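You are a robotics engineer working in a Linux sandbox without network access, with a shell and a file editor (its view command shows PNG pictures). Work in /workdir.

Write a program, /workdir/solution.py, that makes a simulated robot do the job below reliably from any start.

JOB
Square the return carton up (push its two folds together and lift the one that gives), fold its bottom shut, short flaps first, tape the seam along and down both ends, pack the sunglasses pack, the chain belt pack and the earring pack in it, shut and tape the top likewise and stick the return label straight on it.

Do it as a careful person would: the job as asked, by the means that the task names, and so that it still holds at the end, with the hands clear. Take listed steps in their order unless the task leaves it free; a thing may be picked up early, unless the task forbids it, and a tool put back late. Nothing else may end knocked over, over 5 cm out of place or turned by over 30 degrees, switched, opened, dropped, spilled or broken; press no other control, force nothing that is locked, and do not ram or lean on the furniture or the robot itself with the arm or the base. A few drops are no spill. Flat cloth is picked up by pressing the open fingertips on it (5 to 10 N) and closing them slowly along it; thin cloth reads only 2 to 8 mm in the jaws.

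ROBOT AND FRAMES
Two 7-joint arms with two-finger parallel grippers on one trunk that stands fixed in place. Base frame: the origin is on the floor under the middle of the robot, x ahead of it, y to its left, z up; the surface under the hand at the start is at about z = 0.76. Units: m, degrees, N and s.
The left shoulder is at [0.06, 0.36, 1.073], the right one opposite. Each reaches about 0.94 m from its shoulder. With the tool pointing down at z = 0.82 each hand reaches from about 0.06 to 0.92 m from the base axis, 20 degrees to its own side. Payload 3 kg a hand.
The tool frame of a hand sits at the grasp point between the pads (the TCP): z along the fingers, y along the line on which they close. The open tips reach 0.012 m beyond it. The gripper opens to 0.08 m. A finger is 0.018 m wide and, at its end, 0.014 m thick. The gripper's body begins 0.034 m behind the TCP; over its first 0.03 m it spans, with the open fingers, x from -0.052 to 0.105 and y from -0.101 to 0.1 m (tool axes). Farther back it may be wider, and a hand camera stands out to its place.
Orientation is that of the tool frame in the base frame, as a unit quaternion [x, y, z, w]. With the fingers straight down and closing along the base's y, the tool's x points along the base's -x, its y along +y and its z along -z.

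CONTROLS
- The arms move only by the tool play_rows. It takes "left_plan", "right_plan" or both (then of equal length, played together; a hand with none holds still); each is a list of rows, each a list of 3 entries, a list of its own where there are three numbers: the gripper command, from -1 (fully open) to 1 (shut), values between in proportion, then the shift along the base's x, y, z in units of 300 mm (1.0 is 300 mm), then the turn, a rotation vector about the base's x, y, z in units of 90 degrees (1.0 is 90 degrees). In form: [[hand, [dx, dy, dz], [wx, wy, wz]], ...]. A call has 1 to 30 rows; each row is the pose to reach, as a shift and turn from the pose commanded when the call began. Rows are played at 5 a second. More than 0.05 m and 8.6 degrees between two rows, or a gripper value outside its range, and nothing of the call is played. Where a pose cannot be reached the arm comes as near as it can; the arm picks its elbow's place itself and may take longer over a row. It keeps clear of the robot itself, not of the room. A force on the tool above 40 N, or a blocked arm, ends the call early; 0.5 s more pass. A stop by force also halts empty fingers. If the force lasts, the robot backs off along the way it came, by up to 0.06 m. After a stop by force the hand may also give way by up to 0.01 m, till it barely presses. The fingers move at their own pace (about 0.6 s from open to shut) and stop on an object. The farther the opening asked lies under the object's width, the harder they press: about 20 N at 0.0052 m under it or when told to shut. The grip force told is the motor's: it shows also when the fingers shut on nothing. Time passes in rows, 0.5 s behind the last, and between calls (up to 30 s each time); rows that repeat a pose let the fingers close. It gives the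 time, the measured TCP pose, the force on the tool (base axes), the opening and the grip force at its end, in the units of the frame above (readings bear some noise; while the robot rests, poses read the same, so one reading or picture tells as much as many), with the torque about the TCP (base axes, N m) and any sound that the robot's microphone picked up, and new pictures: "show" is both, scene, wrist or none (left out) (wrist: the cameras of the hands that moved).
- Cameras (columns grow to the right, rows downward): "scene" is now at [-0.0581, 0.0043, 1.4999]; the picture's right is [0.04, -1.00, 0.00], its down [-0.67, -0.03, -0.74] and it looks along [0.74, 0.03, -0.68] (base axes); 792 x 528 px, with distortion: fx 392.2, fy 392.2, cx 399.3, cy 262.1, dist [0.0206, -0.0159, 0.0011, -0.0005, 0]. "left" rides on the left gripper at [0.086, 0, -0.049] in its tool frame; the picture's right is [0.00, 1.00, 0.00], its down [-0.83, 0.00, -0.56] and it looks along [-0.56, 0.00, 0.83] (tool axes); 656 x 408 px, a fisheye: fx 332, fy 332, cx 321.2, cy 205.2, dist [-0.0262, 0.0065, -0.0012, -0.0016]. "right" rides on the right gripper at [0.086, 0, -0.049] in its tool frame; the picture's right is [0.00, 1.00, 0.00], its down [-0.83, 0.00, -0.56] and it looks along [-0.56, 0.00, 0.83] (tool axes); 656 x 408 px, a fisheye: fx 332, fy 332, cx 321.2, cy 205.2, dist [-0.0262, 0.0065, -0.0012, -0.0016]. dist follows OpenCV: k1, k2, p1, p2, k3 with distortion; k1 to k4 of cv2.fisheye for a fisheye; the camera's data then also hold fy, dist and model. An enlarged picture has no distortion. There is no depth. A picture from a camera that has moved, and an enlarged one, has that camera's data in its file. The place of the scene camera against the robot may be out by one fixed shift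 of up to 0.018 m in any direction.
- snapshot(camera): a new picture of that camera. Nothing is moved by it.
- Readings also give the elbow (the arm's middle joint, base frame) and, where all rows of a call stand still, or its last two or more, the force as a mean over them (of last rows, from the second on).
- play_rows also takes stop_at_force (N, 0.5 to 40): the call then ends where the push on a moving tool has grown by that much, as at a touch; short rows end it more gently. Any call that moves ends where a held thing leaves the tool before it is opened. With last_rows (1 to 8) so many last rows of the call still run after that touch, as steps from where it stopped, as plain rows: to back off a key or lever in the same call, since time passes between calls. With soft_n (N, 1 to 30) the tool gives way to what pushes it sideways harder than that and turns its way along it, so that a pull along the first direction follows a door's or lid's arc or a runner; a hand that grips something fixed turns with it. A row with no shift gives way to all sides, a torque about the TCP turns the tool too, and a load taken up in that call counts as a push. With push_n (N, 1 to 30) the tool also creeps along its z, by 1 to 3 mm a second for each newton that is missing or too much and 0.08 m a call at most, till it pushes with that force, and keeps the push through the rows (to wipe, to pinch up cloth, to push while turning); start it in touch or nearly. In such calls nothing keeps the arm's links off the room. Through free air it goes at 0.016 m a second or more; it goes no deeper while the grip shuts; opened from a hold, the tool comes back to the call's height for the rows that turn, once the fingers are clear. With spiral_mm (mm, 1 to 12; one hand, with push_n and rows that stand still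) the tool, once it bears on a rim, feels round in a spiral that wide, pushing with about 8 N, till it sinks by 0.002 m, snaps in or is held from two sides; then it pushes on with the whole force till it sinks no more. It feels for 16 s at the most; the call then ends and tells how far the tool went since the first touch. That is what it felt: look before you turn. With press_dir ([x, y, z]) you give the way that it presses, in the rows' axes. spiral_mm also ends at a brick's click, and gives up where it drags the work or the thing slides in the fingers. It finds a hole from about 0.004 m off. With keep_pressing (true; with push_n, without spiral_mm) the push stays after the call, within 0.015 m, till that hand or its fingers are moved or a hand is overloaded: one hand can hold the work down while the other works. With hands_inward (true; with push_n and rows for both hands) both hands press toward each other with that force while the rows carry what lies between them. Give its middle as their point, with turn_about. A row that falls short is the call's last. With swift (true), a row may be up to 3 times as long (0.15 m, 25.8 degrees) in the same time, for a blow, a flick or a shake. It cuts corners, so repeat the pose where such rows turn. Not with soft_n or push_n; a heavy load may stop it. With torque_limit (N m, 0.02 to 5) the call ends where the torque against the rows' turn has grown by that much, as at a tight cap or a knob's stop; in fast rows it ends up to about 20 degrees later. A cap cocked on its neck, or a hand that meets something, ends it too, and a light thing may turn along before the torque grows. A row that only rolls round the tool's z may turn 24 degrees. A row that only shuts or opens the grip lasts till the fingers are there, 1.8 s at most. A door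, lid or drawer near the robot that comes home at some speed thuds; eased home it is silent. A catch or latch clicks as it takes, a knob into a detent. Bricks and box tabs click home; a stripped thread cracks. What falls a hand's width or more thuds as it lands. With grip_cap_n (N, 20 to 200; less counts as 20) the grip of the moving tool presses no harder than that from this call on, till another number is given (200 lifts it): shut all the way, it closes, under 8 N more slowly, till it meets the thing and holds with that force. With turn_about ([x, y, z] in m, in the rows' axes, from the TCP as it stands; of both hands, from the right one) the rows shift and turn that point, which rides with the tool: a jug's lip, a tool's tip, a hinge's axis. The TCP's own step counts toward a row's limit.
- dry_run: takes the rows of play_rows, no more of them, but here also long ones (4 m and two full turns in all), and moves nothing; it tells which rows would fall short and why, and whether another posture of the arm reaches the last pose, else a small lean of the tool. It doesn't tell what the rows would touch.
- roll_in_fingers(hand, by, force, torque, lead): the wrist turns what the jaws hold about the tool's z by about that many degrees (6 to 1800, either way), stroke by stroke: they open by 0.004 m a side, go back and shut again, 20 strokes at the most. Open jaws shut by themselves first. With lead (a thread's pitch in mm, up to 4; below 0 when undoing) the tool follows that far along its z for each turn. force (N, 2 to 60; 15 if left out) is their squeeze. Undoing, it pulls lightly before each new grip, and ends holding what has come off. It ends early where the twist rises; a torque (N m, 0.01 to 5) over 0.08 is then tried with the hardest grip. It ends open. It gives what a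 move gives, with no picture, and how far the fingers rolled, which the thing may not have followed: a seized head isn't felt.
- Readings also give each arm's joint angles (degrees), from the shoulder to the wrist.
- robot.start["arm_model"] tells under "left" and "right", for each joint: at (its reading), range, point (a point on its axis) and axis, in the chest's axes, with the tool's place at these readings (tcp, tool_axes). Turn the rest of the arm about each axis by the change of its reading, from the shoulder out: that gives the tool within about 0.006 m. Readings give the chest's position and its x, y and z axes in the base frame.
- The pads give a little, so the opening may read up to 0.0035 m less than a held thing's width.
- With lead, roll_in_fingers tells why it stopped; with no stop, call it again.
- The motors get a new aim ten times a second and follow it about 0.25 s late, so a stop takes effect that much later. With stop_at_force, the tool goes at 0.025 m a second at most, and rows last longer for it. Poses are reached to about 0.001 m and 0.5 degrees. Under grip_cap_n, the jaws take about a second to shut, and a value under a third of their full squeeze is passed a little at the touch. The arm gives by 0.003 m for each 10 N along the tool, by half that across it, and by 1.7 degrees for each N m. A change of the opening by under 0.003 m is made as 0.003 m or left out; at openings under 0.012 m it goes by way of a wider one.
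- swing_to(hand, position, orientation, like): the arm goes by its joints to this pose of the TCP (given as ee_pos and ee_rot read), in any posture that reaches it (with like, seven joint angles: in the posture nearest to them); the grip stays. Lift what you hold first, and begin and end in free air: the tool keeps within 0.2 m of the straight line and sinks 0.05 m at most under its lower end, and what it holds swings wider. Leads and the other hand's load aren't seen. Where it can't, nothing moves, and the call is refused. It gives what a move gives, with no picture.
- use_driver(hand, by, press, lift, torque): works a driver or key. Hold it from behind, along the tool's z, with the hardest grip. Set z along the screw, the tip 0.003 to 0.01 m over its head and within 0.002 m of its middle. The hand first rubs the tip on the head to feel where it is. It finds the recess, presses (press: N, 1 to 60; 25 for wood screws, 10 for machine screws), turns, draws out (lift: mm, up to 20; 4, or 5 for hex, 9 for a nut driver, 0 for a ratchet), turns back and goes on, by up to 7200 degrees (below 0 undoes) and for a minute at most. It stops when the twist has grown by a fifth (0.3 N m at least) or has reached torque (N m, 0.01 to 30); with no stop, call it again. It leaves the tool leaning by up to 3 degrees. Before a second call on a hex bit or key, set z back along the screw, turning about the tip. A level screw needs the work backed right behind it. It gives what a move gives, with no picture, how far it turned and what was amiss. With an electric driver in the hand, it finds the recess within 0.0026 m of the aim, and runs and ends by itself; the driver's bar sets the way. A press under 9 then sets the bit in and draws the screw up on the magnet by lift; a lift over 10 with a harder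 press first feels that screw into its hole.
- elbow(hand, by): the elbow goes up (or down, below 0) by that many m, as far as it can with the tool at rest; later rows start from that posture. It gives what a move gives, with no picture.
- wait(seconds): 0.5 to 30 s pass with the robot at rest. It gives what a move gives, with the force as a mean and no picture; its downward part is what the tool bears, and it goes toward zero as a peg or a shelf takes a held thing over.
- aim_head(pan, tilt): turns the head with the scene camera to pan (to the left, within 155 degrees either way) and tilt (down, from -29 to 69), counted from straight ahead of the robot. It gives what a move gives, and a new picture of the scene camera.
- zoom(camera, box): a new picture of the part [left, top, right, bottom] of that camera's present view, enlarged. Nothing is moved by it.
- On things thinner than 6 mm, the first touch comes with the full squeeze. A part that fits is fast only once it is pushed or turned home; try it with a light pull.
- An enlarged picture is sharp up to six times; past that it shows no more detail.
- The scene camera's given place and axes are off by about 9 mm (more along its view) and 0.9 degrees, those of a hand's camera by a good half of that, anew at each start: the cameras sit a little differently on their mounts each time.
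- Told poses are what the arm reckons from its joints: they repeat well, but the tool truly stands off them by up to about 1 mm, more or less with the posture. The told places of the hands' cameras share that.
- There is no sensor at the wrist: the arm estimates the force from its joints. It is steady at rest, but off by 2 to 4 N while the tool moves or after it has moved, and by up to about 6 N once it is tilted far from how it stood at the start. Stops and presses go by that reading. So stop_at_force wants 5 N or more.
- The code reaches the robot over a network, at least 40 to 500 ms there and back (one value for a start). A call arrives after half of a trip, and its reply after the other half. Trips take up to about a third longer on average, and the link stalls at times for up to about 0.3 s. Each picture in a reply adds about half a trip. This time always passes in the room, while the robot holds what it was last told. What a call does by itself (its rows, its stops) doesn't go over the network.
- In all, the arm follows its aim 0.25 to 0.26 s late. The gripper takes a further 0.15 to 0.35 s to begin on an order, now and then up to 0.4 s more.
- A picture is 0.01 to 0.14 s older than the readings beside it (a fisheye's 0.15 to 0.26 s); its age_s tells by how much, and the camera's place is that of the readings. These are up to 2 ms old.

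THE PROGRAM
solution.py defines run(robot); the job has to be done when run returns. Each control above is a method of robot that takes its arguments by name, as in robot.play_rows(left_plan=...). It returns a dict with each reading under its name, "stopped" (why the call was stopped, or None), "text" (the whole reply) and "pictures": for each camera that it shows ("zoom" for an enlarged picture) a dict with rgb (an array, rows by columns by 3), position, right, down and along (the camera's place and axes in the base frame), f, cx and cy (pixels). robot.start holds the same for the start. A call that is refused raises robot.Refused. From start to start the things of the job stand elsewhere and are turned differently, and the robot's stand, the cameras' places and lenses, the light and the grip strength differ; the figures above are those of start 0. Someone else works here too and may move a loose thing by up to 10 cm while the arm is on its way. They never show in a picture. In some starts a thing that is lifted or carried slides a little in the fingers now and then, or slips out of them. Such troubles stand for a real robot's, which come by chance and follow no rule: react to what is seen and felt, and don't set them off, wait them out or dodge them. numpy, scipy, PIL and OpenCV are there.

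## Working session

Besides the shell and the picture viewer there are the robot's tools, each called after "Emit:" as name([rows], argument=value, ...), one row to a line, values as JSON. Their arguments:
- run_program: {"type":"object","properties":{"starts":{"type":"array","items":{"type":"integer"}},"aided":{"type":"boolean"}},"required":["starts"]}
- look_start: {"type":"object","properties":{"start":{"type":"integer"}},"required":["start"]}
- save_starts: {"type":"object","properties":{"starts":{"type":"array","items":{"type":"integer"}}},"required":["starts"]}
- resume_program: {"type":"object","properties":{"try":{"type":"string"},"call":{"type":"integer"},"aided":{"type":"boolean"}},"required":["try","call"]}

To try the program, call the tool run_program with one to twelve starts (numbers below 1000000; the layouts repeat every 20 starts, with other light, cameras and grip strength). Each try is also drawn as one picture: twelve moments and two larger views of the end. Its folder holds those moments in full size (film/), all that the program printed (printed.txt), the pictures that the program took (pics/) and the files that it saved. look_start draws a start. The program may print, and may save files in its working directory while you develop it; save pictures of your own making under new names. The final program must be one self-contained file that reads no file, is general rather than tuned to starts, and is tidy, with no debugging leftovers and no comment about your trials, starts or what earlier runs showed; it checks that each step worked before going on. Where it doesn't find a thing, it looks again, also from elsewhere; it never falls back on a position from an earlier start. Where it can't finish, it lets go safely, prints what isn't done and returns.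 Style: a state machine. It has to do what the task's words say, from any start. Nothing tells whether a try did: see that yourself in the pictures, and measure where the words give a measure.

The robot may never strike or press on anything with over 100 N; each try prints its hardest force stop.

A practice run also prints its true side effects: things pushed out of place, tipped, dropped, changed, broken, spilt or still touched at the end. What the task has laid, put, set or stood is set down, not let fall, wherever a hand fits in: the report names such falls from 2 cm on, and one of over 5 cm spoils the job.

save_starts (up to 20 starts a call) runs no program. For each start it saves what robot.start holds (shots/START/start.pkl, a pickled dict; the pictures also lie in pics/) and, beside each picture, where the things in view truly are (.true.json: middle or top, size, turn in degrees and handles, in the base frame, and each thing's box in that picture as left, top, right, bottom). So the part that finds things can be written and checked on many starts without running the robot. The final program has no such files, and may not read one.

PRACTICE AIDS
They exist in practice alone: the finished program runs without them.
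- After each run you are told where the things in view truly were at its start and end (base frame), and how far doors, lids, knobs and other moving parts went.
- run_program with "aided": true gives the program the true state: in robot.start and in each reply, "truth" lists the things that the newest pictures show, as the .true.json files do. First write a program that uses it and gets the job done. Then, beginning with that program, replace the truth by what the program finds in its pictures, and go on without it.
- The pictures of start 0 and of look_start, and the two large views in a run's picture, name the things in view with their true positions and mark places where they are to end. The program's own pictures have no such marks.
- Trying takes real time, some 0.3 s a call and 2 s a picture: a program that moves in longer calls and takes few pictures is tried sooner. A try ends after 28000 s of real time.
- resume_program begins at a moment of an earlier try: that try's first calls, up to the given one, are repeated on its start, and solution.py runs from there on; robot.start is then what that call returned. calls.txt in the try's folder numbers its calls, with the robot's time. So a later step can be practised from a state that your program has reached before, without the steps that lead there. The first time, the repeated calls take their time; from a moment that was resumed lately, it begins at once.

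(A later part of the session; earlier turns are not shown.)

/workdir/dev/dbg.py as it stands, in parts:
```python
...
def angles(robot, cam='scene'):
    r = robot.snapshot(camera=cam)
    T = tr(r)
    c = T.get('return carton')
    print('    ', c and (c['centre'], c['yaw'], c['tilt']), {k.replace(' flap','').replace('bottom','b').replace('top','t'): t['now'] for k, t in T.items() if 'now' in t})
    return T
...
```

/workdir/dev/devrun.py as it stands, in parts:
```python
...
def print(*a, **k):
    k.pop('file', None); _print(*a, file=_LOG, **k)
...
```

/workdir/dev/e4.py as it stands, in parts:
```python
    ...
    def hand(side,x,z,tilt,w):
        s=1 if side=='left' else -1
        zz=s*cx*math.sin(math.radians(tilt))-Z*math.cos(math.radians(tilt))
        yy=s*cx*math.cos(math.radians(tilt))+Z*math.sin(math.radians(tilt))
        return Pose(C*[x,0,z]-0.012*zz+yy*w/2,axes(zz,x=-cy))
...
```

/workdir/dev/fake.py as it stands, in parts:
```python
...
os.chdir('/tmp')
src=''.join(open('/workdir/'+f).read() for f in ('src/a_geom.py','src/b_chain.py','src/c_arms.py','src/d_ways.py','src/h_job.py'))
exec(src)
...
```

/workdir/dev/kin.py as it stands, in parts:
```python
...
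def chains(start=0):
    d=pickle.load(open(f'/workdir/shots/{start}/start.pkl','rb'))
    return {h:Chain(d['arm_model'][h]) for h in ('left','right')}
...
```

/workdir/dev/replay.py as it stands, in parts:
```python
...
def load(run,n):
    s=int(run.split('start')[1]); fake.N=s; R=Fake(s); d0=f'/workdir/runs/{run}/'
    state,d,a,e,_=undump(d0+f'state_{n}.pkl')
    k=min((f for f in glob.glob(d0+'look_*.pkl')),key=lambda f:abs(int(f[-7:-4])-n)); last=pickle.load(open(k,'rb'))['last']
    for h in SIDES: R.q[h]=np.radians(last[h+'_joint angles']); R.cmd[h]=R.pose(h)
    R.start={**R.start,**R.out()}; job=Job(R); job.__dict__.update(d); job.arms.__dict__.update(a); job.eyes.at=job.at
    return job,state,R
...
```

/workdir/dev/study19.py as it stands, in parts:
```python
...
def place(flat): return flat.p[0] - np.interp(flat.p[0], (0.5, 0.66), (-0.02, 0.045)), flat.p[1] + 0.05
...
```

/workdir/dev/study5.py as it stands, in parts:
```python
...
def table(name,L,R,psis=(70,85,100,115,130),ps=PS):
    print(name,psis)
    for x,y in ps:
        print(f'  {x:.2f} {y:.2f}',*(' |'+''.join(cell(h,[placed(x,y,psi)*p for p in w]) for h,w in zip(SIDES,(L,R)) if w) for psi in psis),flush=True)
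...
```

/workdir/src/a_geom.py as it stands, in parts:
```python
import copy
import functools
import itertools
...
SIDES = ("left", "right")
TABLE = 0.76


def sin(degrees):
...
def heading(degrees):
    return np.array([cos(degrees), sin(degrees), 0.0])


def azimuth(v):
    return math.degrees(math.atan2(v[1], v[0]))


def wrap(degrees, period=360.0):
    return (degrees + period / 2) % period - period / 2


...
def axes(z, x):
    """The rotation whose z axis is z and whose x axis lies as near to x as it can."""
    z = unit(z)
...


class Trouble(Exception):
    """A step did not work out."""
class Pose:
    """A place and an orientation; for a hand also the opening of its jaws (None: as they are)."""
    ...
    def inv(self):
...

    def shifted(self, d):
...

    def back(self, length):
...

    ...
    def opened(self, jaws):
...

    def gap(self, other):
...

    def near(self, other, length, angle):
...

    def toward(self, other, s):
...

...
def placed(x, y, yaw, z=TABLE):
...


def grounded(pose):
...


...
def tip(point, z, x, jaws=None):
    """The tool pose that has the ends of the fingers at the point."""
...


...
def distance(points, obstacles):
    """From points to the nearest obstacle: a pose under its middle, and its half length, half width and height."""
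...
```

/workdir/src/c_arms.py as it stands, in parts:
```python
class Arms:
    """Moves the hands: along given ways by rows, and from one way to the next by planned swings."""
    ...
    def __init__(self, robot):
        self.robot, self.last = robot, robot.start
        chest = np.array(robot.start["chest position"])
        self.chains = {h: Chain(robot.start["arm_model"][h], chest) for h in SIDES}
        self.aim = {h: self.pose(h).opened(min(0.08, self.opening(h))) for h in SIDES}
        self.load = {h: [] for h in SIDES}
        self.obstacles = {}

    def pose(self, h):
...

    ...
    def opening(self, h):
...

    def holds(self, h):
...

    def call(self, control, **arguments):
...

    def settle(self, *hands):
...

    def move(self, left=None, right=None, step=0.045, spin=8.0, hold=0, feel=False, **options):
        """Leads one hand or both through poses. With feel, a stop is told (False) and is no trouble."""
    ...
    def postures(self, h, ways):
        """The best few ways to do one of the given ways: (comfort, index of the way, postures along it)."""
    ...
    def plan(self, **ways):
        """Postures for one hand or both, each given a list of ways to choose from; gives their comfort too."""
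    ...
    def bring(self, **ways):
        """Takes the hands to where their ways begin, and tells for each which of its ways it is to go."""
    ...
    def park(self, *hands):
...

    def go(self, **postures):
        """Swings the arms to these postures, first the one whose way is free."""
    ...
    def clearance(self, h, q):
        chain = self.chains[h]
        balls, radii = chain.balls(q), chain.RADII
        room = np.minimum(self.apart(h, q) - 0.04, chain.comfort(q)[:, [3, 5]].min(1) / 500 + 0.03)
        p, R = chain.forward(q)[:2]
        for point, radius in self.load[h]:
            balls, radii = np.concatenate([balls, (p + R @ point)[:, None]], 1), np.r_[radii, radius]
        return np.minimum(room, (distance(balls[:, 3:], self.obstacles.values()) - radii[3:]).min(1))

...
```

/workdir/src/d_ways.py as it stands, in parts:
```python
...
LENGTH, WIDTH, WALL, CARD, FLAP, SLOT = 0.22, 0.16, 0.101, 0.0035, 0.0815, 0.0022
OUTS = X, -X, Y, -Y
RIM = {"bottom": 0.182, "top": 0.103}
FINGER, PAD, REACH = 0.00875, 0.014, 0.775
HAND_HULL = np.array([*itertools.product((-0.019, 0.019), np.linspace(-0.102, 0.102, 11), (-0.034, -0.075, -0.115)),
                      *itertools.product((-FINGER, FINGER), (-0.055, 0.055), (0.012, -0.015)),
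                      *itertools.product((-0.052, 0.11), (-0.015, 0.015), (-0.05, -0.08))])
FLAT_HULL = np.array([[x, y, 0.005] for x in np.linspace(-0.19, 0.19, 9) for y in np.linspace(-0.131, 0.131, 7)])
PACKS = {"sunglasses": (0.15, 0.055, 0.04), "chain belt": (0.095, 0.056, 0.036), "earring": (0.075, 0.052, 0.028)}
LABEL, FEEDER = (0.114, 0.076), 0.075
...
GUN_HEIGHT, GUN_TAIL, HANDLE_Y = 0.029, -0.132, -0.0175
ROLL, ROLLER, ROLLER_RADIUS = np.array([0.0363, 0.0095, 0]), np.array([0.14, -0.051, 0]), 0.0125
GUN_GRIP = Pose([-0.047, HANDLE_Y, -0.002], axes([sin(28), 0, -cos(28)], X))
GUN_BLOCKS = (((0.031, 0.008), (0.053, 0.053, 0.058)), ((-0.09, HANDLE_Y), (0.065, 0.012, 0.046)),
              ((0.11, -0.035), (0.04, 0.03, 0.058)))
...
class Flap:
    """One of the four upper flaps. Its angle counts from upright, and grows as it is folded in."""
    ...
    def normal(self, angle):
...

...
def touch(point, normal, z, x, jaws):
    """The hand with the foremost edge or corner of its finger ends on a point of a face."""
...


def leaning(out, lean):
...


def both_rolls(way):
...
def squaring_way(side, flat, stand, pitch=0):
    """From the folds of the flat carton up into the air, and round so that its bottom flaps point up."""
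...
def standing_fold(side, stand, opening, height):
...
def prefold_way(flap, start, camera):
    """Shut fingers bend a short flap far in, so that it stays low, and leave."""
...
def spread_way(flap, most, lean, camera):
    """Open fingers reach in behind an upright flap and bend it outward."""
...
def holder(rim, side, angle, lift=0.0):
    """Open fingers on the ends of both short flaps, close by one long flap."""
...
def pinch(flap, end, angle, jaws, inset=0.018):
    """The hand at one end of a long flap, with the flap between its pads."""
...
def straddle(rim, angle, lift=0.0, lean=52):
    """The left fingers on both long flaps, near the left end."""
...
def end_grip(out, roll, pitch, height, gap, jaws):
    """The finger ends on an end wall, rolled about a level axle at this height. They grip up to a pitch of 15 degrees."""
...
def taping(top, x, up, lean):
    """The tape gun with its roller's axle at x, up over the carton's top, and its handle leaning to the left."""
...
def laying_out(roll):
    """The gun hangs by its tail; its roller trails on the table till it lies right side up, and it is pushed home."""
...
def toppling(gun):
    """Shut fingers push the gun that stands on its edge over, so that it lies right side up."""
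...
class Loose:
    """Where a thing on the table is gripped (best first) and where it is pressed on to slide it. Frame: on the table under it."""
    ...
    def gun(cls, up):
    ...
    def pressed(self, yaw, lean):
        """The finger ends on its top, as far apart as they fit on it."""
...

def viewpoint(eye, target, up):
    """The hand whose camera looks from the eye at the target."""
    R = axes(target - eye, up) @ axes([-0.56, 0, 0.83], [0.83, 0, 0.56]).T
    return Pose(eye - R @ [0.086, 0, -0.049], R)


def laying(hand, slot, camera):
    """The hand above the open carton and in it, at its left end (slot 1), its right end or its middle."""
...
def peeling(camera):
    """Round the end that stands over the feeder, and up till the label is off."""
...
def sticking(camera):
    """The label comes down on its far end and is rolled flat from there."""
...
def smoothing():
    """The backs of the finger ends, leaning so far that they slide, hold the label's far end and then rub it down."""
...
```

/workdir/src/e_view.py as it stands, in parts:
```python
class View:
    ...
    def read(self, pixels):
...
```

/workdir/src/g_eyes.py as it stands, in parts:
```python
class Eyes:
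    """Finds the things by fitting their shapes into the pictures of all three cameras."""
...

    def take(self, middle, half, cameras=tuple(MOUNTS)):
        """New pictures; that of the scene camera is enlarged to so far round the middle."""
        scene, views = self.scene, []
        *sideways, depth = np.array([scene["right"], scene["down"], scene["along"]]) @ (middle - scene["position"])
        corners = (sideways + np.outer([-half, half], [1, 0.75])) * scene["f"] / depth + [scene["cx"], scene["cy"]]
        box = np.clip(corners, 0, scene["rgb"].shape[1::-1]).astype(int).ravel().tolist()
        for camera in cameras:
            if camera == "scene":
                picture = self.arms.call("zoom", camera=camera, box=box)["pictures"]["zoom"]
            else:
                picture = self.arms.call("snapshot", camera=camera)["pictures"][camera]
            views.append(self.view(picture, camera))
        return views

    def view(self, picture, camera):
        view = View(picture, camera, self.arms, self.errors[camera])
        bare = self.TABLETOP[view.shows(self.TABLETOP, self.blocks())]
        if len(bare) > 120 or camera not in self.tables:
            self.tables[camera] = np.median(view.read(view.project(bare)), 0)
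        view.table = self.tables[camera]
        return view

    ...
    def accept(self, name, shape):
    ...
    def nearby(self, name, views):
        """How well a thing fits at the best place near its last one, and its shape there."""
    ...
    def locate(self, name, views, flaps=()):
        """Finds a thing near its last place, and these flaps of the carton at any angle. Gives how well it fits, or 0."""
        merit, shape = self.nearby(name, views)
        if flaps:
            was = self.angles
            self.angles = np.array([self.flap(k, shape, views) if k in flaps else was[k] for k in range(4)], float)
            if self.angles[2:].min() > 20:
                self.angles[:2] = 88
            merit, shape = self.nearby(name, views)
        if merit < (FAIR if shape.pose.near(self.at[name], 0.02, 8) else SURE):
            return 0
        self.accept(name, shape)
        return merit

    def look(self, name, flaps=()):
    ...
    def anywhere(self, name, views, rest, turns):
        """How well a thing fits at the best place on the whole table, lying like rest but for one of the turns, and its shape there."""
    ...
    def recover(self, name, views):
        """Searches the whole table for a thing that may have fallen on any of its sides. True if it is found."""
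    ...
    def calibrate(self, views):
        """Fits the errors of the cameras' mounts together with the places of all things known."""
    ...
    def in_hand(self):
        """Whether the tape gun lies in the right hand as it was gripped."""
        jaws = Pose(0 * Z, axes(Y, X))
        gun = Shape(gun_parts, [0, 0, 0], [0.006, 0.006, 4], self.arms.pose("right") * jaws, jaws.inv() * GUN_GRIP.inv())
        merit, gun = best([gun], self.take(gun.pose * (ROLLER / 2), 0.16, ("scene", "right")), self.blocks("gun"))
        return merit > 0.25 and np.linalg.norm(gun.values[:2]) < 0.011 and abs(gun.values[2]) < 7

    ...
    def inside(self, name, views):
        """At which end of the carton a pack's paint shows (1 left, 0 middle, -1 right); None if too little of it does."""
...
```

View /workdir/start0/pics/000_scene.png

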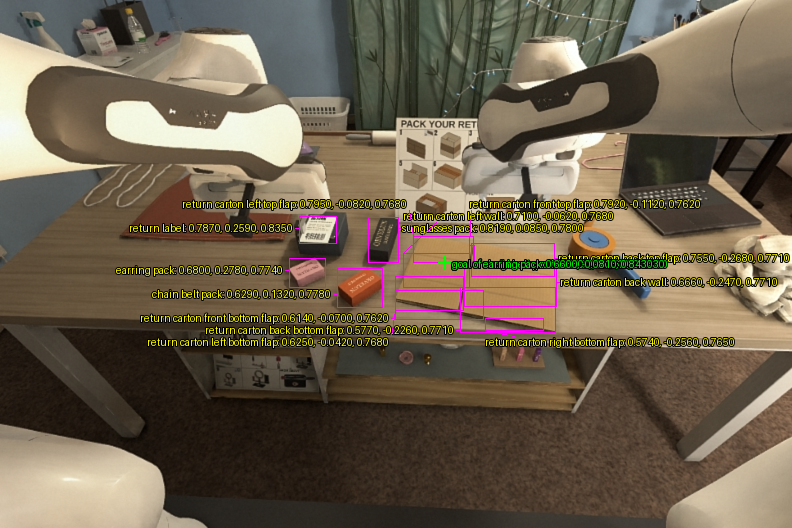

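```bash
cd /workdir; cat > src/h_job.py <<'EOF'


class Job:
    """The states of the job. Each does its step, checks it, and names the state that follows."""

    CHECKS = {"square": "make_room", "run_gun": "check_gun", "fetch_gun": "check_gun", "turn_round": "turn_round",
              "flip": "check_flip", "smooth": "check_label"}

    def __init__(self, robot):
        self.arms = Arms(robot)
        self.eyes = Eyes(self.arms)
        self.at = self.eyes.at
        self.end, self.interrupted = "bottom", None
        self.slots, self.carried = {}, {}
        self.place = self.brink = self.gun_home = None
        self.todo = ["square the carton up", "fold the bottom shut", "tape the bottom", *(f"pack the {name}" for name in PACKS),
                     "fold the top shut", "tape the top", "stick the label on"]

    @property
    def box(self):
        return self.at["carton"]

    @property
    def rim(self):
        return RIM[self.end]

    @property
    def top(self):
        return self.rim + CARD / 2

    def tick(self, step):
        self.todo = [other for other in self.todo if other != step]

    def within(self, way):
        return [self.box * pose for pose in way]

    # Keeping track of the things

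    def expect(self, pose=None, short=None, long=None):
        """Notes how the carton and its flaps should stand now, and keeps the arms' ways clear of them."""
        eyes = self.eyes
        if pose:
            self.at["carton"] = placed(*pose.p[:2], wrap(pose.yaw, 180) % 180)
        eyes.angles = np.array([was if now is None else now for was, now in zip(eyes.angles, (short, short, long, long))], float)
        ends = np.abs([Flap(out, self.rim).at(angle, FLAP, 0) for out, angle in zip(OUTS, eyes.angles)])
        for name, pair in (("short flaps", ends[:2]), ("long flaps", ends[2:])):
            self.arms.obstacles[name] = self.box, np.max([*pair, (LENGTH / 2, WIDTH / 2, self.rim)], 0) + 0.003

    def see(self, name, flaps=()):
        """Where the thing is now; of the carton, these flaps are looked for at any angle."""
        if not self.eyes.look(name, flaps):
            raise Trouble(f"the {name} is not where it was")
        if name == "carton":
            self.expect()
        return self.at[name]

    def approach(self, name, ways):
        """Brings the hands to a thing and looks again; gives their ways, fitted to where the thing then is."""
        for _ in range(4):
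            was = self.at[name]
            chosen = self.arms.bring(**ways())
            now = self.see(name)
            if now.near(was, 0.015, 6):
                return {h: [now * was.inv() * pose for pose in way] for h, way in chosen.items()}
        raise Trouble(f"the {name} does not stay in its place")

    def peer(self, h, target, out, height):
        """The view of a hand's camera from so far out of a target and above it."""
        self.arms.bring(**{h: [[viewpoint(target, out, height)]]})
        return self.eyes.glance(h)

    def circle(self, height, **targets):
        """The views of the hands' cameras from two sides of their targets."""
        views = []
        for side in (-65, 65):
            self.arms.bring(**{h: [[viewpoint(target, 0.2 * heading(azimuth(self.arms.chains[h].shoulder - target) + side), height)]]
                               for h, target in targets.items()})
            views += self.eyes.glance(*targets)
        return views

    def search(self, name, fallen=False):
        """Looks for a thing where it was; failing that from other sides, and all over the table. True if it is found."""
        eyes, h, flaps = self.eyes, self.nearer(name), range(4) if name == "carton" else ()
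        found = not fallen and eyes.look(name, flaps)
        if not found and name in PACKS and self.end == "top":
            found = self.packed(name, self.peer(h, self.box.p, -0.03 * X, 0.42))
        if not found:
            views = self.circle(0.44, **{h: grounded(self.at[name]).p})
            self.arms.park(h)
            views += eyes.take(self.at[name].p, 0.35)
            found = eyes.recover(name, views) and eyes.locate(name, views, flaps)
        if name == "carton":
            self.expect()
        return bool(found)

    def nearer(self, name):
        return "right" if name == "gun" or self.at[name].p[1] < self.place[1] + 0.06 else "left"

    def around(self, but=None):
        """What the hands have to keep clear of when they come down to the table."""
        things = [(self.at[name], np.multiply(self.eyes.sizes[name], (0.5, 0.5, 1))) for name in PACKS if name in self.at and name != but]
        things += [(self.at["label"] * placed(0.0145, 0, 0, -FEEDER), (0.0715, 0.06, FEEDER + 0.001))]
        if "carton" in self.at:
            things += [self.arms.obstacles["short flaps"], self.arms.obstacles["long flaps"]]
        if but == "gun":
            return things + [self.arms.obstacles["behind"]]
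        return things + [(grounded(self.at["gun"]) * placed(*middle, 0, 0), size) for middle, size in GUN_BLOCKS]

    def survey(self):
        arms, eyes = self.arms, self.eyes

        def find(name, height, turns):
            merit, shape = eyes.anywhere(name, hands, Pose(Z * height), turns)
            eyes.accept(name, shape)
            return merit

        self.at.clear()
        arms.obstacles["table"] = placed(0.9, 0, 0), (0.6, 1.2, FEEDER)
        arms.park(*SIDES)
        hands, flat_turns = eyes.glance(*SIDES), range(-132, -47, 7)
        find("flat carton", 0, flat_turns)
        middle = self.at["flat carton"].p
        scene = eyes.take(middle, 0.55, ("scene",))
        hands += self.circle(0.34, left=middle + 0.16 * Y, right=middle - 0.12 * Y)
        if find("flat carton", 0, flat_turns) < SURE:
            raise Trouble("the flat carton is not found")
        eyes.calibrate(hands)
        merits = {"label": find("label", FEEDER, range(-60, 61, 12)), "gun": find("gun", GUN_HEIGHT, range(-40, 61, 8)),
                  **{name: find(name, 0, range(-90, 90, 12)) for name in PACKS}}
        x, y = self.at["flat carton"].p[:2]
        self.place, self.brink = (x - np.interp(x, (0.5, 0.66), (-0.02, 0.045)), y + 0.05), x - 0.13
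        arms.obstacles["behind"] = placed(x + 0.6, -0.3, 0), (0.4, 0.6, 0.28)
        for name in (name for name, merit in merits.items() if merit < SURE):
            if not self.search(name, fallen=True):
                raise Trouble(f"the {name} is not found")
        eyes.calibrate(scene + hands)
        self.gun_home = self.at["gun"]
        return "make_room"

    # Getting over a trouble

    def let_go(self):
        """Puts back what the hands carry and takes them away from the work. Gives the names of things that have fallen."""
        arms, fallen = self.arms, []
        arms.call("wait", seconds=0.5)
        arms.settle(*SIDES)
        for h, (name, grip) in list(self.carried.items()):
            if not arms.holds(h):
                self.unload(h)
                if name != "label":
                    self.at[name] = self.at[name].shifted((arms.aim[h].p - self.at[name].p) * (X + Y))
                    fallen.append(name)
                continue
            arms.move(**{h: arms.aim[h].shifted(Z * 0.12)}, step=0.02)
            if name != "label":
                arms.bring(**{h: [[grip.shifted(Z * 0.14).opened(None), grip]]})
                self.set_down(h, grip)
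        free = [h for h in SIDES if h not in self.carried]
        low = {h: arms.aim[h] for h in free if arms.aim[h].p[2] < TABLE + 0.3}
        if low:
            arms.grip(**{h: min(0.08, arms.opening(h) + 0.02 * arms.holds(h)) for h in low}, hold=3)
            with contextlib.suppress(Trouble):
                arms.move(**{h: [arms.aim[h].back(0.045), arms.aim[h].back(0.045).shifted(Z * 0.12)] for h in low}, step=0.02)
        arms.park(*free)
        return fallen

    def review(self):
        """Finds out anew where everything is, before the step that was interrupted is taken up again."""
        fallen = self.let_go()
        if self.interrupted != "survey":
            for name in sorted(self.at, key=lambda name: "carton" not in name):
                if name != "label" or self.interrupted not in ("stick", "smooth", "check_label"):
                    self.search(name, name in fallen)
        return self.CHECKS.get(self.interrupted, self.interrupted)

    def give_up(self):
        with contextlib.suppress(Trouble, self.arms.robot.Refused):
            self.let_go()
        print("Not done:", "; ".join(self.todo))

    # Loose things: the packs and the tape gun

    def loose(self, name):
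        return Loose.gun(round(self.at[name].R[2, 2])) if name == "gun" else Loose.pack(self.eyes.sizes[name])

    def pickings(self, name):
        """The ways to grip a thing that are in reach and keep the hand clear of its neighbours; the best kind if there is any."""
        grips, shoulder = [grounded(self.at[name]) * grip for grip in self.loose(name).grips], self.arms.chains[self.nearer(name)].shoulder
        clear = [distance(grip * HAND_HULL, self.around(name)).min() > 0.005 and np.linalg.norm(grip.back(0.21).p - shoulder) < REACH
                 for grip in grips]
        return [[grip.shifted(Z * 0.12), grip] for grip, free in zip(grips[:2] if any(clear[:2]) else grips, clear) if free]

    def pick(self, h, name, grip, jaws):
        arms = self.arms
        arms.move(**{h: grip.shifted(Z * 0.03)}, step=0.03)
        arms.move(**{h: grip}, step=0.012, hold=1)
        self.carried[h] = name, arms.aim[h]
        arms.load[h] = grip.inv() * grounded(self.at[name]) * self.loose(name).outline
        arms.grip(**{h: jaws}, hold=4)
        self.feel(h)

    def feel(self, h):
        if not self.arms.holds(h):
            raise Trouble(f"the {self.carried[h][0]} is not in the fingers")

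    def set_down(self, h, grip):
        arms = self.arms
        arms.move(**{h: grip.shifted(Z * 0.025).opened(None)}, step=0.02, spin=5)
        arms.move(**{h: grip.shifted(Z * 0.002).opened(None)}, step=0.006, hold=1)
        arms.grip(**{h: self.carried[h][1].jaws}, hold=3)
        self.unload(h)
        arms.move(**{h: arms.aim[h].shifted(Z * 0.12)}, step=0.03)

    def unload(self, h):
        del self.carried[h]
        self.arms.load[h] = np.zeros((0, 3))

    def shove(self, name):
        """Slides a thing, with the fingertips on it, to where the hand has room to grip it."""
        arms, h, loose, start, others = self.arms, self.nearer(name), self.loose(name), grounded(self.at[name]), self.around(name)

        def room(frames, points):
            return distance(np.array([frame * points for frame in frames]), others).min(1)

        def stretch(hand):
            return np.linalg.norm(hand.back(0.21).p - arms.chains[h].shoulder)

        shifts = itertools.product(np.linspace(-0.09, 0.03, 9), np.linspace(-0.075, 0.075, 11), loose.turns)
        goals = [placed(*(start.p[:2] + [x, y]), start.yaw + a) for x, y, a in shifts
                 if x >= 0 or start.p[0] + x > self.brink + loose.size[0] / 2]
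        free = np.minimum(room(goals, loose.outline), room([start.toward(goal, 0.5) for goal in goals], loose.outline) + 0.005)
        grips = [np.minimum(room(goals, grip * HAND_HULL), [REACH - stretch(goal * grip) for goal in goals]) for grip in loose.grips[:2]]
        worth = np.minimum(np.minimum(free, np.max(grips, 0)), 0.016)
        goal = goals[np.argmax(worth - [np.dot(start.gap(goal), (0.04, 0.00006)) for goal in goals])]
        hands = [loose.pressed(yaw, lean) for yaw in range(0, 360, 30) for lean in (0, -18, 18)]
        clear = [room([start.toward(goal, share) for share in (0, 0.5, 1)], hand * HAND_HULL).min() for hand in hands]
        hands = [hand for hand, free in zip(hands, clear) if free >= min(0.005, max(clear))]
        hands = sorted(hands, key=lambda hand: max(REACH, stretch(start * hand)) - 0.1 * hand.jaws)[:8]
        stages = (start, 0.12), (start, 0.02), (start, 0), (goal, 0), (goal, 0.1)
        way = arms.bring(**{h: [[(frame * hand).shifted(Z * up) for frame, up in stages] for hand in hands]})[h]
        if not grounded(self.see(name)).near(start, 0.006, 4):
            return
        arms.move(**{h: way[1]}, step=0.03)
        arms.move(**{h: way[2]}, step=0.004, hold=1)
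        arms.move(**{h: way[3]}, step=0.01, spin=4, hold=1)
        arms.move(**{h: way[4]}, step=0.03)
        self.at[name] = goal * start.inv() * self.at[name]
        self.see(name)

    # Squaring the carton up, and moving it

    def make_room(self):
        """Slides the flat carton to where the hands can come down beside its folds."""
        arms, flat, level = self.arms, self.at["flat carton"], Pose(0 * Z)
        hull = np.concatenate([*(squaring_way(h, level, level)[2] * HAND_HULL for h in SIDES), FLAT_HULL])
        farthest, middle = max((flat * FLAT_HULL)[:, 0].max(), flat.p[0] + 0.16) + 0.001, np.clip(flat.p[0], 0.47, 0.7)
        places = [placed(middle + x, flat.p[1] + y, yaw) for x in np.linspace(-0.04, 0.03, 8)
                  for y in np.linspace(-0.06, 0.06, 13) for yaw in range(-110, -67, 3)]
        places = [flat, *(place for place in places if (place * FLAT_HULL)[:, 0].max() < farthest + max(0, middle - flat.p[0]))]
        room = distance(np.array([place * hull for place in places]), self.around()).min(1)
        if room[0] > min(0.012, room.max() - 0.004) and abs(flat.p[0] - middle) < 0.015:
            return "square"
        goal = places[1 + np.argmax(np.minimum(room[1:], 0.022) - [np.dot(flat.gap(place), (0.05, 0.0001)) for place in places[1:]])]

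        def ways():
            stages = (*((self.at["flat carton"], up) for up in (0.15, 0.025, 0.008)), (goal, 0.008), (goal, 0.1))
            hands = {"left": touch(-0.135 * X, Z, leaning(heading(220), 15), heading(220), 0), "right": tip(0.135 * X, -Z, -Y, 0)}
            return {h: [[(frame * hands[h]).shifted(Z * up) for frame, up in stages]] for h in SIDES}

        way = self.approach("flat carton", ways)
        self.both(way, 1, step=0.03)
        self.both(way, 2, step=0.004, hold=1)
        self.both(way, 3, step=0.008, spin=3, hold=1)
        self.both(way, 4, step=0.03)
        self.at["flat carton"] = goal
        self.see("flat carton")
        return "make_room"

    def both(self, way, part, **options):
        self.arms.move(**{h: way[h][part] for h in SIDES}, **options)

    def square(self):
        """Pushes the folds together, lifts the carton as it opens, bends it past square and stands it bottom up."""
        arms, flat = self.arms, self.at["flat carton"]
        stand, goal = placed(*self.place, -95), placed(*self.place, -68)

        def ways():
            choices = [{h: [squaring_way(h, self.at["flat carton"], stand, pitch * (h == "left"))
                            + [standing_fold(h, stand, 130, 0.135), standing_fold(h, goal, 90, 0.13)]] for h in SIDES}
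                       for pitch in (0, -12, 12)]
            return max(choices, key=lambda choice: min(20, arms.plan(**choice)[0]))

        way = self.approach("flat carton", ways)
        if not self.at["flat carton"].near(flat, 0.015, 6):
            return "make_room"
        for part, step in ((1, 0.025), (2, 0.005), (slice(3, 5), 0.005), (slice(5, -2), 0.014)):
            self.both(way, part, step=step, spin=5)
        stages = [(stand, opening, 0.14) for opening in (75, 90, 105, 120, 131, 131, 131, 120, 105, 90)]
        stages += [(stand.toward(goal, share), 90, 0.14) for share in (0.25, 0.5, 0.75, 1)] + [(goal, 90, 0.131)]
        arms.move(**{h: [standing_fold(h, *stage) for stage in stages] for h in SIDES}, step=0.014, hold=1)
        arms.move(**{h: [arms.aim[h].back(0.04), arms.aim[h].back(0.06).shifted(Z * 0.1)] for h in SIDES}, step=0.025)
        del self.at["flat carton"]
        self.expect(goal * placed(0, 0, 142, 0), 0, 0)
        return "check_square"

    def check_square(self):
        if not self.search("carton") or abs(self.eyes.skew) > 15:
            return "survey"
        self.tick("square the carton up")
        return "fold_short"

    def carry(self, ways, goal):
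        """Both hands close in on the carton, move it and leave it. A way has three poses before the hold and two after."""
        way = self.approach("carton", ways)
        self.both(way, slice(1, 3), step=0.025)
        self.both(way, 3, step=0.004, hold=1)
        self.both(way, slice(4, -3), step=0.02, spin=6)
        self.both(way, -3, step=0.006, hold=1)
        self.expect(goal)
        self.both(way, slice(-2, None), step=0.025)

    def end_way(self, out, jaws, goal, stages):
        """A hand on an end wall; each stage tells the share of the way to the goal, and roll, pitch and height."""
        def at(stage, gap):
            return self.box.toward(goal, stage[0]) * end_grip(out, *stage[1:], gap, jaws)

        return [at(stages[0], 0.04).shifted(Z * 0.08), at(stages[0], 0.025), at(stages[0], 0.006),
                *(at(stage, -0.0035) for stage in stages), at(stages[-1], 0.015), at(stages[-1], 0.03).shifted(Z * 0.12)]

    def aligned(self):
        return self.box.near(placed(*self.place, TAPING_YAW), 0.02, 8)

    def align(self):
        """Slides the carton by its end walls to where it is taped."""
        goal = placed(*self.place, TAPING_YAW)
        stages = [(share, 180, -15, self.rim - 0.023) for share in (0, 0.2, 0.4, 0.6, 0.8, 0.95, 1)]
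        self.carry(lambda: {h: [self.end_way(out, 0.07, goal, stages)] for h, out in zip(SIDES, (X, -X))}, goal)
        self.see("carton")
        return "hold_shut"

    def turn_round(self):
        """Gives the shut carton half a turn in two goes, with a fingertip pressed on each of two opposite corners of its top."""
        def way(sign):
            def on(share, lift):
                frame = self.box.toward(goal, share)
                out = sign * heading(90 + 0.5 * wrap(azimuth(frame.R @ corner) - 90))
                return touch(frame * (sign * corner + Z * (self.top + lift)), Z, leaning(out, 15), out, 0)

            return [on(0, 0.08), on(0, 0.03), on(0, 0.008), *(on(s, -0.0035) for s in np.linspace(0, 1, 17)), on(1, 0.02), on(1, 0.08)]

        for yaw in (TAPING_YAW + 88, TAPING_YAW)[self.box.yaw < 80:]:
            goal = placed(*self.place, yaw)
            corner = max((np.array([x, y, 0]) for x in (-0.095, 0.095) for y in (-0.066, 0.066)),
                         key=lambda c: self.box.toward(goal, 0.5).R @ c @ heading(100))
            self.carry(lambda: {"left": [way(1)], "right": [way(-1)]}, goal)
            self.see("carton")
        return "hold_shut"

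    def flip(self):
        """Turns the carton over between the hands: it swivels on the left fingertips and the right hand rolls it."""
        axle, goal = 0.08, placed(self.place[0], self.place[1] - 0.03, 72)
        stages = [(0, 0, 15, self.top - axle), (0, 0, 15, 0.17), (0.4, 45, 10, 0.19), (0.6, 90, 2, 0.19), (0.6, 90, -2, 0.19),
                  (0.8, 135, -10, 0.19), (1, 189, -15, 0.16), (1, 189, -15, axle + 0.015), (1, 187, -15, axle + 0.002)]
        self.carry(lambda: {"left": [self.end_way(X, 0, goal, [(stage[0], 180, -15, stage[3]) for stage in stages])],
                            "right": [self.end_way(-X, 0.07, goal, [(stage[0], sense * stage[1], *stage[2:]) for stage in stages])
                                      for sense in (1, -1)]}, goal)
        return "check_flip"

    def check_flip(self):
        """Whether the carton now shows its open top or still its shut bottom."""
        def suppose(end):
            self.end, self.eyes.rim, self.eyes.skew = end, RIM[end], 0.0
            self.expect(None, *[SHUT * (end == "bottom")] * 2)
            return self.eyes.nearby("carton", views)[0]

        views = self.eyes.take(self.box.p + Z * 0.1, 0.26)
        suppose(max(RIM, key=suppose))
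        self.see("carton")
        return "spread" if self.end == "top" else "flip"

    # The flaps

    def fold_short(self):
        arms, flaps = self.arms, dict(zip(SIDES, (Flap(X, self.rim), Flap(-X, self.rim))))

        def ways():
            return max(({h: [self.within(prefold_way(flaps[h], min(0, angle), camera))] for h, angle in zip(SIDES, self.eyes.angles)}
                        for camera in (Y, -Y)), key=lambda choice: arms.plan(**choice)[0])

        way = self.approach("carton", ways)
        self.both(way, 1, step=0.03)
        self.both(way, slice(2, -1), step=0.012)
        self.both(way, -1)
        self.expect(short=58)
        self.see("carton", (0, 1))
        return "fold_long" if self.eyes.angles[:2].min() > 45 else "fold_short"

    def fold_long(self):
        """One hand holds the short flaps down while the other lays a long flap over them; then both long flaps are creased."""
        arms, ends = self.arms, {"left": X, "right": -X}

        def rest(side):
            return self.eyes.angles[2 if side[1] > 0 else 3]

        def pinch_ways(h, side):
            def rolled(angles, jaws=0.0, inset=0.018, over=0.0):
                flap = Flap(side, self.rim)
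                return self.within([pinch(flap, ends[h], a, jaws, inset).shifted(over * flap.normal(a)) for a in angles])

            return both_rolls(rolled([rest(side)], 0.045, -0.06) + rolled([rest(side)], 0.045) + rolled(np.linspace(rest(side), 60, 11))
                              + rolled((66, 72, 76, 76, 76, 60, 48, 35)) + rolled([35], 0.03) + rolled([35], 0.03, -0.035)
                              + rolled([30], 0, -0.035, 0.03) + rolled([30], 0, 0.006, 0.03)
                              + rolled((35, 45, 55, 65, 75, 82, 86, 86, 86, 70, 50, 35), 0, 0.006, PAD + 0.002)
                              + rolled([35], 0, -0.07, 0.03))

        def holding(side):
            return [self.within([holder(self.rim, -side, 60, 0.1), holder(self.rim, -side, 60, 0.02)]
                                + [holder(self.rim, -side, a) for a in (*range(60, 93, 4), 92)])]

        def ease(side):
            second = max((found[1] for found in arms.postures("right", pinch_ways("right", -side))), default=-math.inf)
            return rest(side) > 20, min(arms.plan(left=pinch_ways("left", side), right=holding(side))[0], second)

        def nip(h):
            arms.grip(**{h: 0}, hold=3)
            if not arms.holds(h):
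                raise Trouble("the flap is not between the fingers")

        if self.eyes.angles[2:].min() > 28:
            self.tick(f"fold the {self.end} shut")
            return "align"
        first = max((Y, -Y), key=ease)
        way = self.approach("carton", lambda: {"left": pinch_ways("left", first), "right": holding(first)})
        self.both(way, 1, step=0.025)
        nip("left")
        arms.move(right=way["right"][2:], step=0.012)
        arms.move(left=way["left"][3:13], step=0.014, spin=6.5, hold=1)
        arms.move(right=way["right"][0].shifted(Z * 0.01), step=0.03)
        way["right"] = arms.bring(right=pinch_ways("right", -first))["right"]
        arms.move(right=way["right"][1], step=0.025)
        nip("right")
        arms.move(right=way["right"][3:13], step=0.014, spin=6.5)
        self.both(way, slice(13, 21), step=0.014, spin=6.5)
        self.both(way, 21, hold=3)
        self.both(way, slice(22, 25), step=0.02, hold=1)
        self.both(way, slice(25, 32), step=0.014, spin=6.5, hold=1)
        self.both(way, slice(34, None), step=0.025)
        self.expect(short=SHUT, long=42)
        self.see("carton", (2, 3))
        return "fold_long"

    def spread(self):
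        """Bends the top flaps outward, a pair at a time, so that the hand fits in."""
        upright = np.flatnonzero(self.eyes.angles > -22)
        if not len(upright):
            return "pack"
        pair, out, most, leans = ("short", X, 95, (22, 15)) if upright[0] < 2 else ("long", Y, 75, (25, 10))
        flaps = dict(zip(SIDES, (Flap(out, self.rim), Flap(-out, self.rim))))
        way = self.approach("carton", lambda: {
            h: [self.within(spread_way(flaps[h], most, lean, camera)) for camera in (1, -1)[:1 + (h == "left" and pair == "short")]]
            for h, lean in zip(SIDES, leans)})
        self.both(way, slice(1, 3), step=0.02)
        self.both(way, slice(3, 10), step=0.012)
        self.both(way, slice(10, None), step=0.02)
        self.expect(**{pair: -most / 2})
        self.see("carton", (0, 1) if pair == "short" else (2, 3))
        return "spread"

    # Taping: a strip runs up the right end wall and along the seam past its middle; two strips make the seal

    def hold_shut(self):
        arms, rim = self.arms, self.rim
        way = [straddle(rim, 33, 0.06), straddle(rim, 33, 0.015), *(straddle(rim, angle) for angle in np.linspace(33, SHUT, 13)),
               straddle(rim, 90, 0.0015, 35), straddle(rim, 90, -0.0045, 35)]
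        if self.aligned():
            way = self.approach("carton", lambda: {"left": both_rolls(self.within(way))})["left"]
        if not self.aligned():
            return "align"
        arms.move(left=way[1], step=0.025)
        arms.move(left=way[2:], step=0.008, hold=2)
        self.expect(None, SHUT, SHUT)
        return "run_gun"

    def gun_way(self, gun):
        """From above the lying gun down to it, up and over to the carton, and along the tape's path."""
        edge, r = -LENGTH / 2 - CARD, ROLLER_RADIUS
        stations = [(edge - 0.07, 0.01, -55), (edge - 0.025, -0.057, -55), (edge - r + 0.007, -0.057, -55),
                    (edge - r + 0.007, -0.005, -55), (edge - r + 0.005, 0.006, -50), (edge - 0.003, r + 0.0005, -35),
                    (edge + 0.006, r - 0.0005, -25), (edge + 0.012, r - 0.004, -20), (0.015, r - 0.004, -20),
                    (0.012, 0.03, -35), (-0.04, 0.13, -45)]
        grip = gun * GUN_GRIP
        path = self.within([taping(self.top, *station) * GUN_GRIP for station in stations])
        lifted = grip.shifted(Z * 0.12)
        return [lifted.opened(0.05), grip, lifted, lifted.toward(path[0], 0.5).shifted(Z * 0.04), *path]

    def run_gun(self):
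        arms = self.arms
        grip = self.approach("gun", lambda: {"right": [self.gun_way(self.at["gun"])]})["right"][1]
        if not self.at["gun"].near(self.gun_home, 0.03, 15):
            self.gun_home = self.at["gun"]
        self.todo.append("put the tape gun back")
        self.pick("right", "gun", grip, 0)
        arms.move(right=self.gun_way(self.at["gun"])[2:5], step=0.02, spin=5)
        self.see("carton")
        way = self.gun_way(self.gun_home)
        if self.eyes.in_hand():
            arms.move(right=way[5], step=0.025)
            self.feel("right")
            arms.move(right=way[6], step=0.005, hold=2)
            arms.move(right=way[7], step=0.005)
            arms.move(right=way[8:12], step=0.008, spin=4)
            arms.move(right=way[12], step=0.006, hold=1)
            arms.move(right=way[13:], step=0.015, spin=4)
        arms.call("wait", seconds=0.5)
        self.feel("right")
        arms.move(right=[way[4].shifted(Z * 0.05), way[3], way[2]], step=0.02, spin=5)
        self.set_down("right", way[1])
        self.at["gun"] = self.gun_home
        arms.move(left=arms.aim["left"].shifted(Z * 0.07), step=0.02)
        return "check_gun"

    def check_gun(self):
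        if not self.see("gun").near(self.gun_home, 0.025, 12):
            return "fetch_gun"
        self.tick("put the tape gun back")
        return "check_tape"

    def fetch_gun(self):
        """Takes the tape gun from where it has fallen back to its place."""
        arms, up = self.arms, round(self.at["gun"].R[2, 2])

        def ways():
            rolls = [(way, np.sign(way[1].R[:, 0] @ self.at["gun"].R[:, 0]) * up) for way in self.pickings("gun")]
            return {"right": [[*way, way[1].shifted(Z * 0.33).opened(None), *(self.gun_home * pose for pose in laying_out(roll))]
                              for way, roll in rolls]}

        if not up:
            way = self.approach("gun", lambda: {"right": both_rolls(toppling(self.at["gun"]))})["right"]
            arms.move(right=way[1:], step=0.012)
            self.search("gun", fallen=True)
        elif not self.pickings("gun"):
            self.shove("gun")
        else:
            way = self.approach("gun", ways)["right"]
            self.pick("right", "gun", way[1], 0)
            arms.move(right=way[2:-1], step=0.015, spin=5)
            self.set_down("right", way[-1])
            self.at["gun"] = self.gun_home
        return "check_gun"

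    def check_tape(self):
        """Looks at the right end of the carton and along its seam."""
        eyes, wall = self.eyes, -LENGTH / 2 - CARD
        self.arms.park("left")
        views = self.peer("right", self.box * (X * wall + Z * self.top), -0.17 * self.box.R[:, 0], 0.17)
        views += eyes.take(self.box * (Z * self.top), 0.26, ("scene", "left"))
        if not eyes.locate("carton", views, (2, 3)):
            raise Trouble("the carton is not where it was")
        if eyes.angles[2:].max() < 80:
            self.expect()
            return "hold_shut"
        self.expect(None, SHUT, SHUT)
        leg = [(wall - 0.0005, 0, self.top - down) for down in (0.038, 0.014)]
        taped = eyes.taped(leg + [(x, 0, self.top + 0.0005) for x in (-0.095, -0.05, 0, 0.05, 0.095)], views)
        if not taped[:5].all():
            return "hold_shut"
        if not taped[5:].all():
            return "turn_round"
        self.tick(f"tape the {self.end}")
        return "flip" if self.end == "bottom" else "peel"

    # The packs

    def packed(self, name, views):
        """Whether a pack shows in the carton; if so, it counts as packed."""
        slot = self.eyes.inside(name, views)
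        if slot is not None:
            self.slots[name] = slot
            self.tick(f"pack the {name}")
            del self.at[name]
        return slot is not None

    def pack(self):
        arms, waiting = self.arms, [name for name in PACKS if name not in self.slots]

        def layings(h, slot):
            return [self.within(laying(h, slot, camera)) for camera in (1, -1)]

        def ease(h, ways):
            return max((found[1] for found in arms.postures(h, ways)), default=-math.inf)

        if not waiting:
            arms.obstacles.pop("flaps", None)
            return "fold_short"
        name = waiting[0]
        arms.obstacles["flaps"] = self.box, (0.17, 0.13, 0.165)
        if not self.pickings(name):
            self.shove(name)
            return "pack"
        slots = [slot for slot in (1, -1) if slot not in self.slots.values()] or [0]
        h, slot = max(itertools.product(SIDES, slots), key=lambda c: min(ease(c[0], self.pickings(name)), ease(c[0], layings(*c))))
        arms.park(SIDES[h == "left"])
        width = self.eyes.sizes[name][1]
        self.pick(h, name, self.approach(name, lambda: {h: self.pickings(name)})[h][1], width - 0.0035)
        arms.move(**{h: arms.aim[h].shifted(Z * 0.14)}, step=0.025)
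        above, put = self.approach("carton", lambda: {h: layings(h, slot)})[h]
        arms.move(**{h: put.shifted(Z * 0.1)}, step=0.02)
        self.feel(h)
        if not arms.move(**{h: put}, step=0.008, feel=True, stop_at_force=10) and arms.aim[h].p[2] > TABLE + 0.085:
            raise Trouble(f"the {name} does not go in")
        arms.grip(**{h: width + 0.01}, hold=3)
        self.unload(h)
        arms.move(**{h: above}, step=0.02)
        self.see("carton")
        if not self.packed(name, self.eyes.glance(h)):
            self.search(name, fallen=True)
        return "pack"

    # The label

    def spot(self):
        return self.box * placed(0, 0.039, 180, self.top)

    def on_spot(self, way):
        return [self.spot() * pose for pose in way]

    def peel(self):
        arms = self.arms
        arms.park("right")
        way = self.approach("label", lambda: {"left": [[*(self.at["label"] * pose for pose in peeling(camera)), *self.on_spot(sticking(camera))]
                                                       for camera in (1, -1)]})["left"]
        arms.move(left=way[1], step=0.025)
        arms.move(left=way[2:4], step=0.01, hold=1)
        self.carried["left"] = "label", way[3]
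        arms.grip(left=0, hold=3)
        self.feel("left")
        arms.move(left=way[4:7], step=0.01)
        self.feel("left")
        return "stick"

    def stick(self):
        """The left hand lays the label down, and the right one holds it while the left lets go."""
        arms, was = self.arms, self.box
        if "left" not in self.carried:
            return "check_label"
        camera = np.sign(self.carried["left"][1].R[:, 0] @ self.at["label"].R[:, 1])
        arms.move(left=self.on_spot(sticking(camera))[0], step=0.025)
        arms.bring(right=[self.on_spot(smoothing())])
        if not self.see("carton").near(was, 0.015, 6):
            return "stick"
        self.feel("left")
        way, wipe = self.on_spot(sticking(camera)), self.on_spot(smoothing())
        arms.move(left=way[1], step=0.015)
        arms.move(left=way[2:], step=0.006)
        arms.move(right=wipe[1], step=0.02)
        arms.move(right=wipe[2], step=0.006, hold=1)
        arms.move(left=way[-1].shifted(Z * 0.004).opened(0.014), hold=3)
        self.unload("left")
        arms.move(left=arms.aim["left"].shifted(self.spot().R @ [-0.05, 0, 0.005]), step=0.008)
        arms.move(left=arms.aim["left"].shifted(self.spot().R @ [-0.1, 0, 0.08]))
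        arms.move(right=wipe[3:], step=0.008)
        return "check_label"

    def smooth(self):
        wipe = self.approach("carton", lambda: {"right": [self.on_spot(smoothing())]})["right"]
        self.arms.move(right=wipe[1], step=0.02)
        self.arms.move(right=wipe[2:], step=0.008)
        return "check_label"

    def check_label(self):
        self.arms.park("left")
        views = self.peer("right", self.spot().p, -0.08 * Y, 0.25)
        self.arms.park("right")
        self.see("carton")
        paper = self.eyes.paper(self.spot(), views + self.eyes.take(self.spot().p, 0.16, ("scene",)))
        if paper is None:
            return "smooth"
        if abs(paper[2]) < 8:
            self.tick("stick the label on")
        return "give_up" if self.todo else None


def run(robot):
    job, state, visits = Job(robot), "survey", collections.Counter()
    while state:
        stage = state, job.end, len(job.slots)
        visits[stage] += 1
        try:
            state = getattr(job, state if visits[stage] <= PATIENCE else "give_up")()
        except (Trouble, robot.Refused) as trouble:
            print(f"Trouble in {state}: {trouble}")
            job.interrupted, state = job.interrupted if state == "review" else state, "review"
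EOF
python3 - <<'EOF'
import re
def sub(f,a,b):
    s=open(f).read(); assert s.count(a)==1,(f,a,s.count(a)); open(f,'w').write(s.replace(a,b))
sub('src/a_geom.py','import copy\n','import collections\nimport contextlib\nimport copy\n')
sub('src/a_geom.py','TABLE = 0.76\n','TABLE = 0.76\nPATIENCE = 10\n')
sub('src/d_ways.py','RIM = {"bottom": 0.182, "top": 0.103}\n','RIM = {"bottom": 0.182, "top": 0.103}\nSHUT, TAPING_YAW = 88, 112\n')
sub('src/d_ways.py','''def viewpoint(eye, target, up):
    """The hand whose camera looks from the eye at the target."""
    R = axes(target - eye, up) @ axes([-0.56, 0, 0.83], [0.83, 0, 0.56]).T
    return Pose(eye - R @ [0.086, 0, -0.049], R)''','''def viewpoint(target, out, height):
    """The open hand whose camera looks at the target from so far out and above it."""
    R = axes(-out - Z * height, out) @ axes([-0.56, 0, 0.83], [0.83, 0, 0.56]).T
    return Pose(target + out + Z * height - R @ [0.086, 0, -0.049], R, 0.08)''')
sub('src/c_arms.py','self.load = {h: [] for h in SIDES}','self.load = {h: np.zeros((0, 3)) for h in SIDES}')
sub('src/c_arms.py','''        for point, radius in self.load[h]:
            balls, radii = np.concatenate([balls, (p + R @ point)[:, None]], 1), np.r_[radii, radius]
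''','''        balls = np.concatenate([balls, p[:, None] + self.load[h] @ R.transpose(0, 2, 1)], 1)
        radii = np.r_[chain.RADII, [0.025] * len(self.load[h])]
''')
sub('src/c_arms.py','balls, radii = chain.balls(q), chain.RADII\n','balls = chain.balls(q)\n')
s=open('src/g_eyes.py').read()
a=s.index('    def take('); b=s.index('    def view(')
s=s[:a]+'''    def glance(self, *hands):
        return [self.view(self.arms.call("snapshot", camera=h)["pictures"][h], h) for h in hands]

    def take(self, middle, half, hands=SIDES):
        """New pictures: that of the scene camera, enlarged to so far round the middle, and those of the hands."""
        scene = self.scene
        *sideways, depth = np.array([scene["right"], scene["down"], scene["along"]]) @ (middle - scene["position"])
        corners = (sideways + np.outer([-half, half], [1, 0.75])) * scene["f"] / depth + [scene["cx"], scene["cy"]]
        box = np.clip(corners, 0, scene["rgb"].shape[1::-1]).astype(int).ravel().tolist()
        return [self.view(self.arms.call("zoom", camera="scene", box=box)["pictures"]["zoom"], "scene"), *self.glance(*hands)]

'''+s[b:]
s=s.replace('0.16, ("scene", "right"))','0.16, ["right"])').replace('self.angles[:2] = 88','self.angles[:2] = SHUT')
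open('src/g_eyes.py','w').write(s)
s=open('src/h_job.py').read()
s=s.replace('0.55, ("scene",))','0.55, [])').replace('0.26, ("scene", "left"))','0.26, ["left"])').replace('0.16, ("scene",))','0.16, [])').replace(' "turn_round": "turn_round",\n              "flip"',' "flip"').replace('"check_flip", "smooth"','"check_flip",\n              "smooth"')
open('src/h_job.py','w').write(s)
EOF
sed -n 1,10p src/h_job.py; cat src/*.py > /tmp/all.py; python3 -m py_compile /tmp/all.py; python3 -m pyflakes /tmp/all.py 2>&1 | head; awk 'length>140{print FILENAME": "FNR": "length}' src/*.py; cat dev/truth.py
```

```text
class Job:
    """The states of the job. Each does its step, checks it, and names the state that follows."""

    CHECKS = {"square": "make_room", "run_gun": "check_gun", "fetch_gun": "check_gun", "flip": "check_flip",
              "smooth": "check_label"}

    def __init__(self, robot):
        self.arms = Arms(robot)
python3.13: No module named pyflakes
src/g_eyes.py: 142: 141
src/h_job.py: 630: 144
import json,glob,numpy as np
def things(s):
    T={}
    for f in sorted(glob.glob(f'/workdir/shots/{s}/pics/*.true.json')):
        for t in json.load(open(f))['things']: T.setdefault(t['name'],t)
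    return T
```

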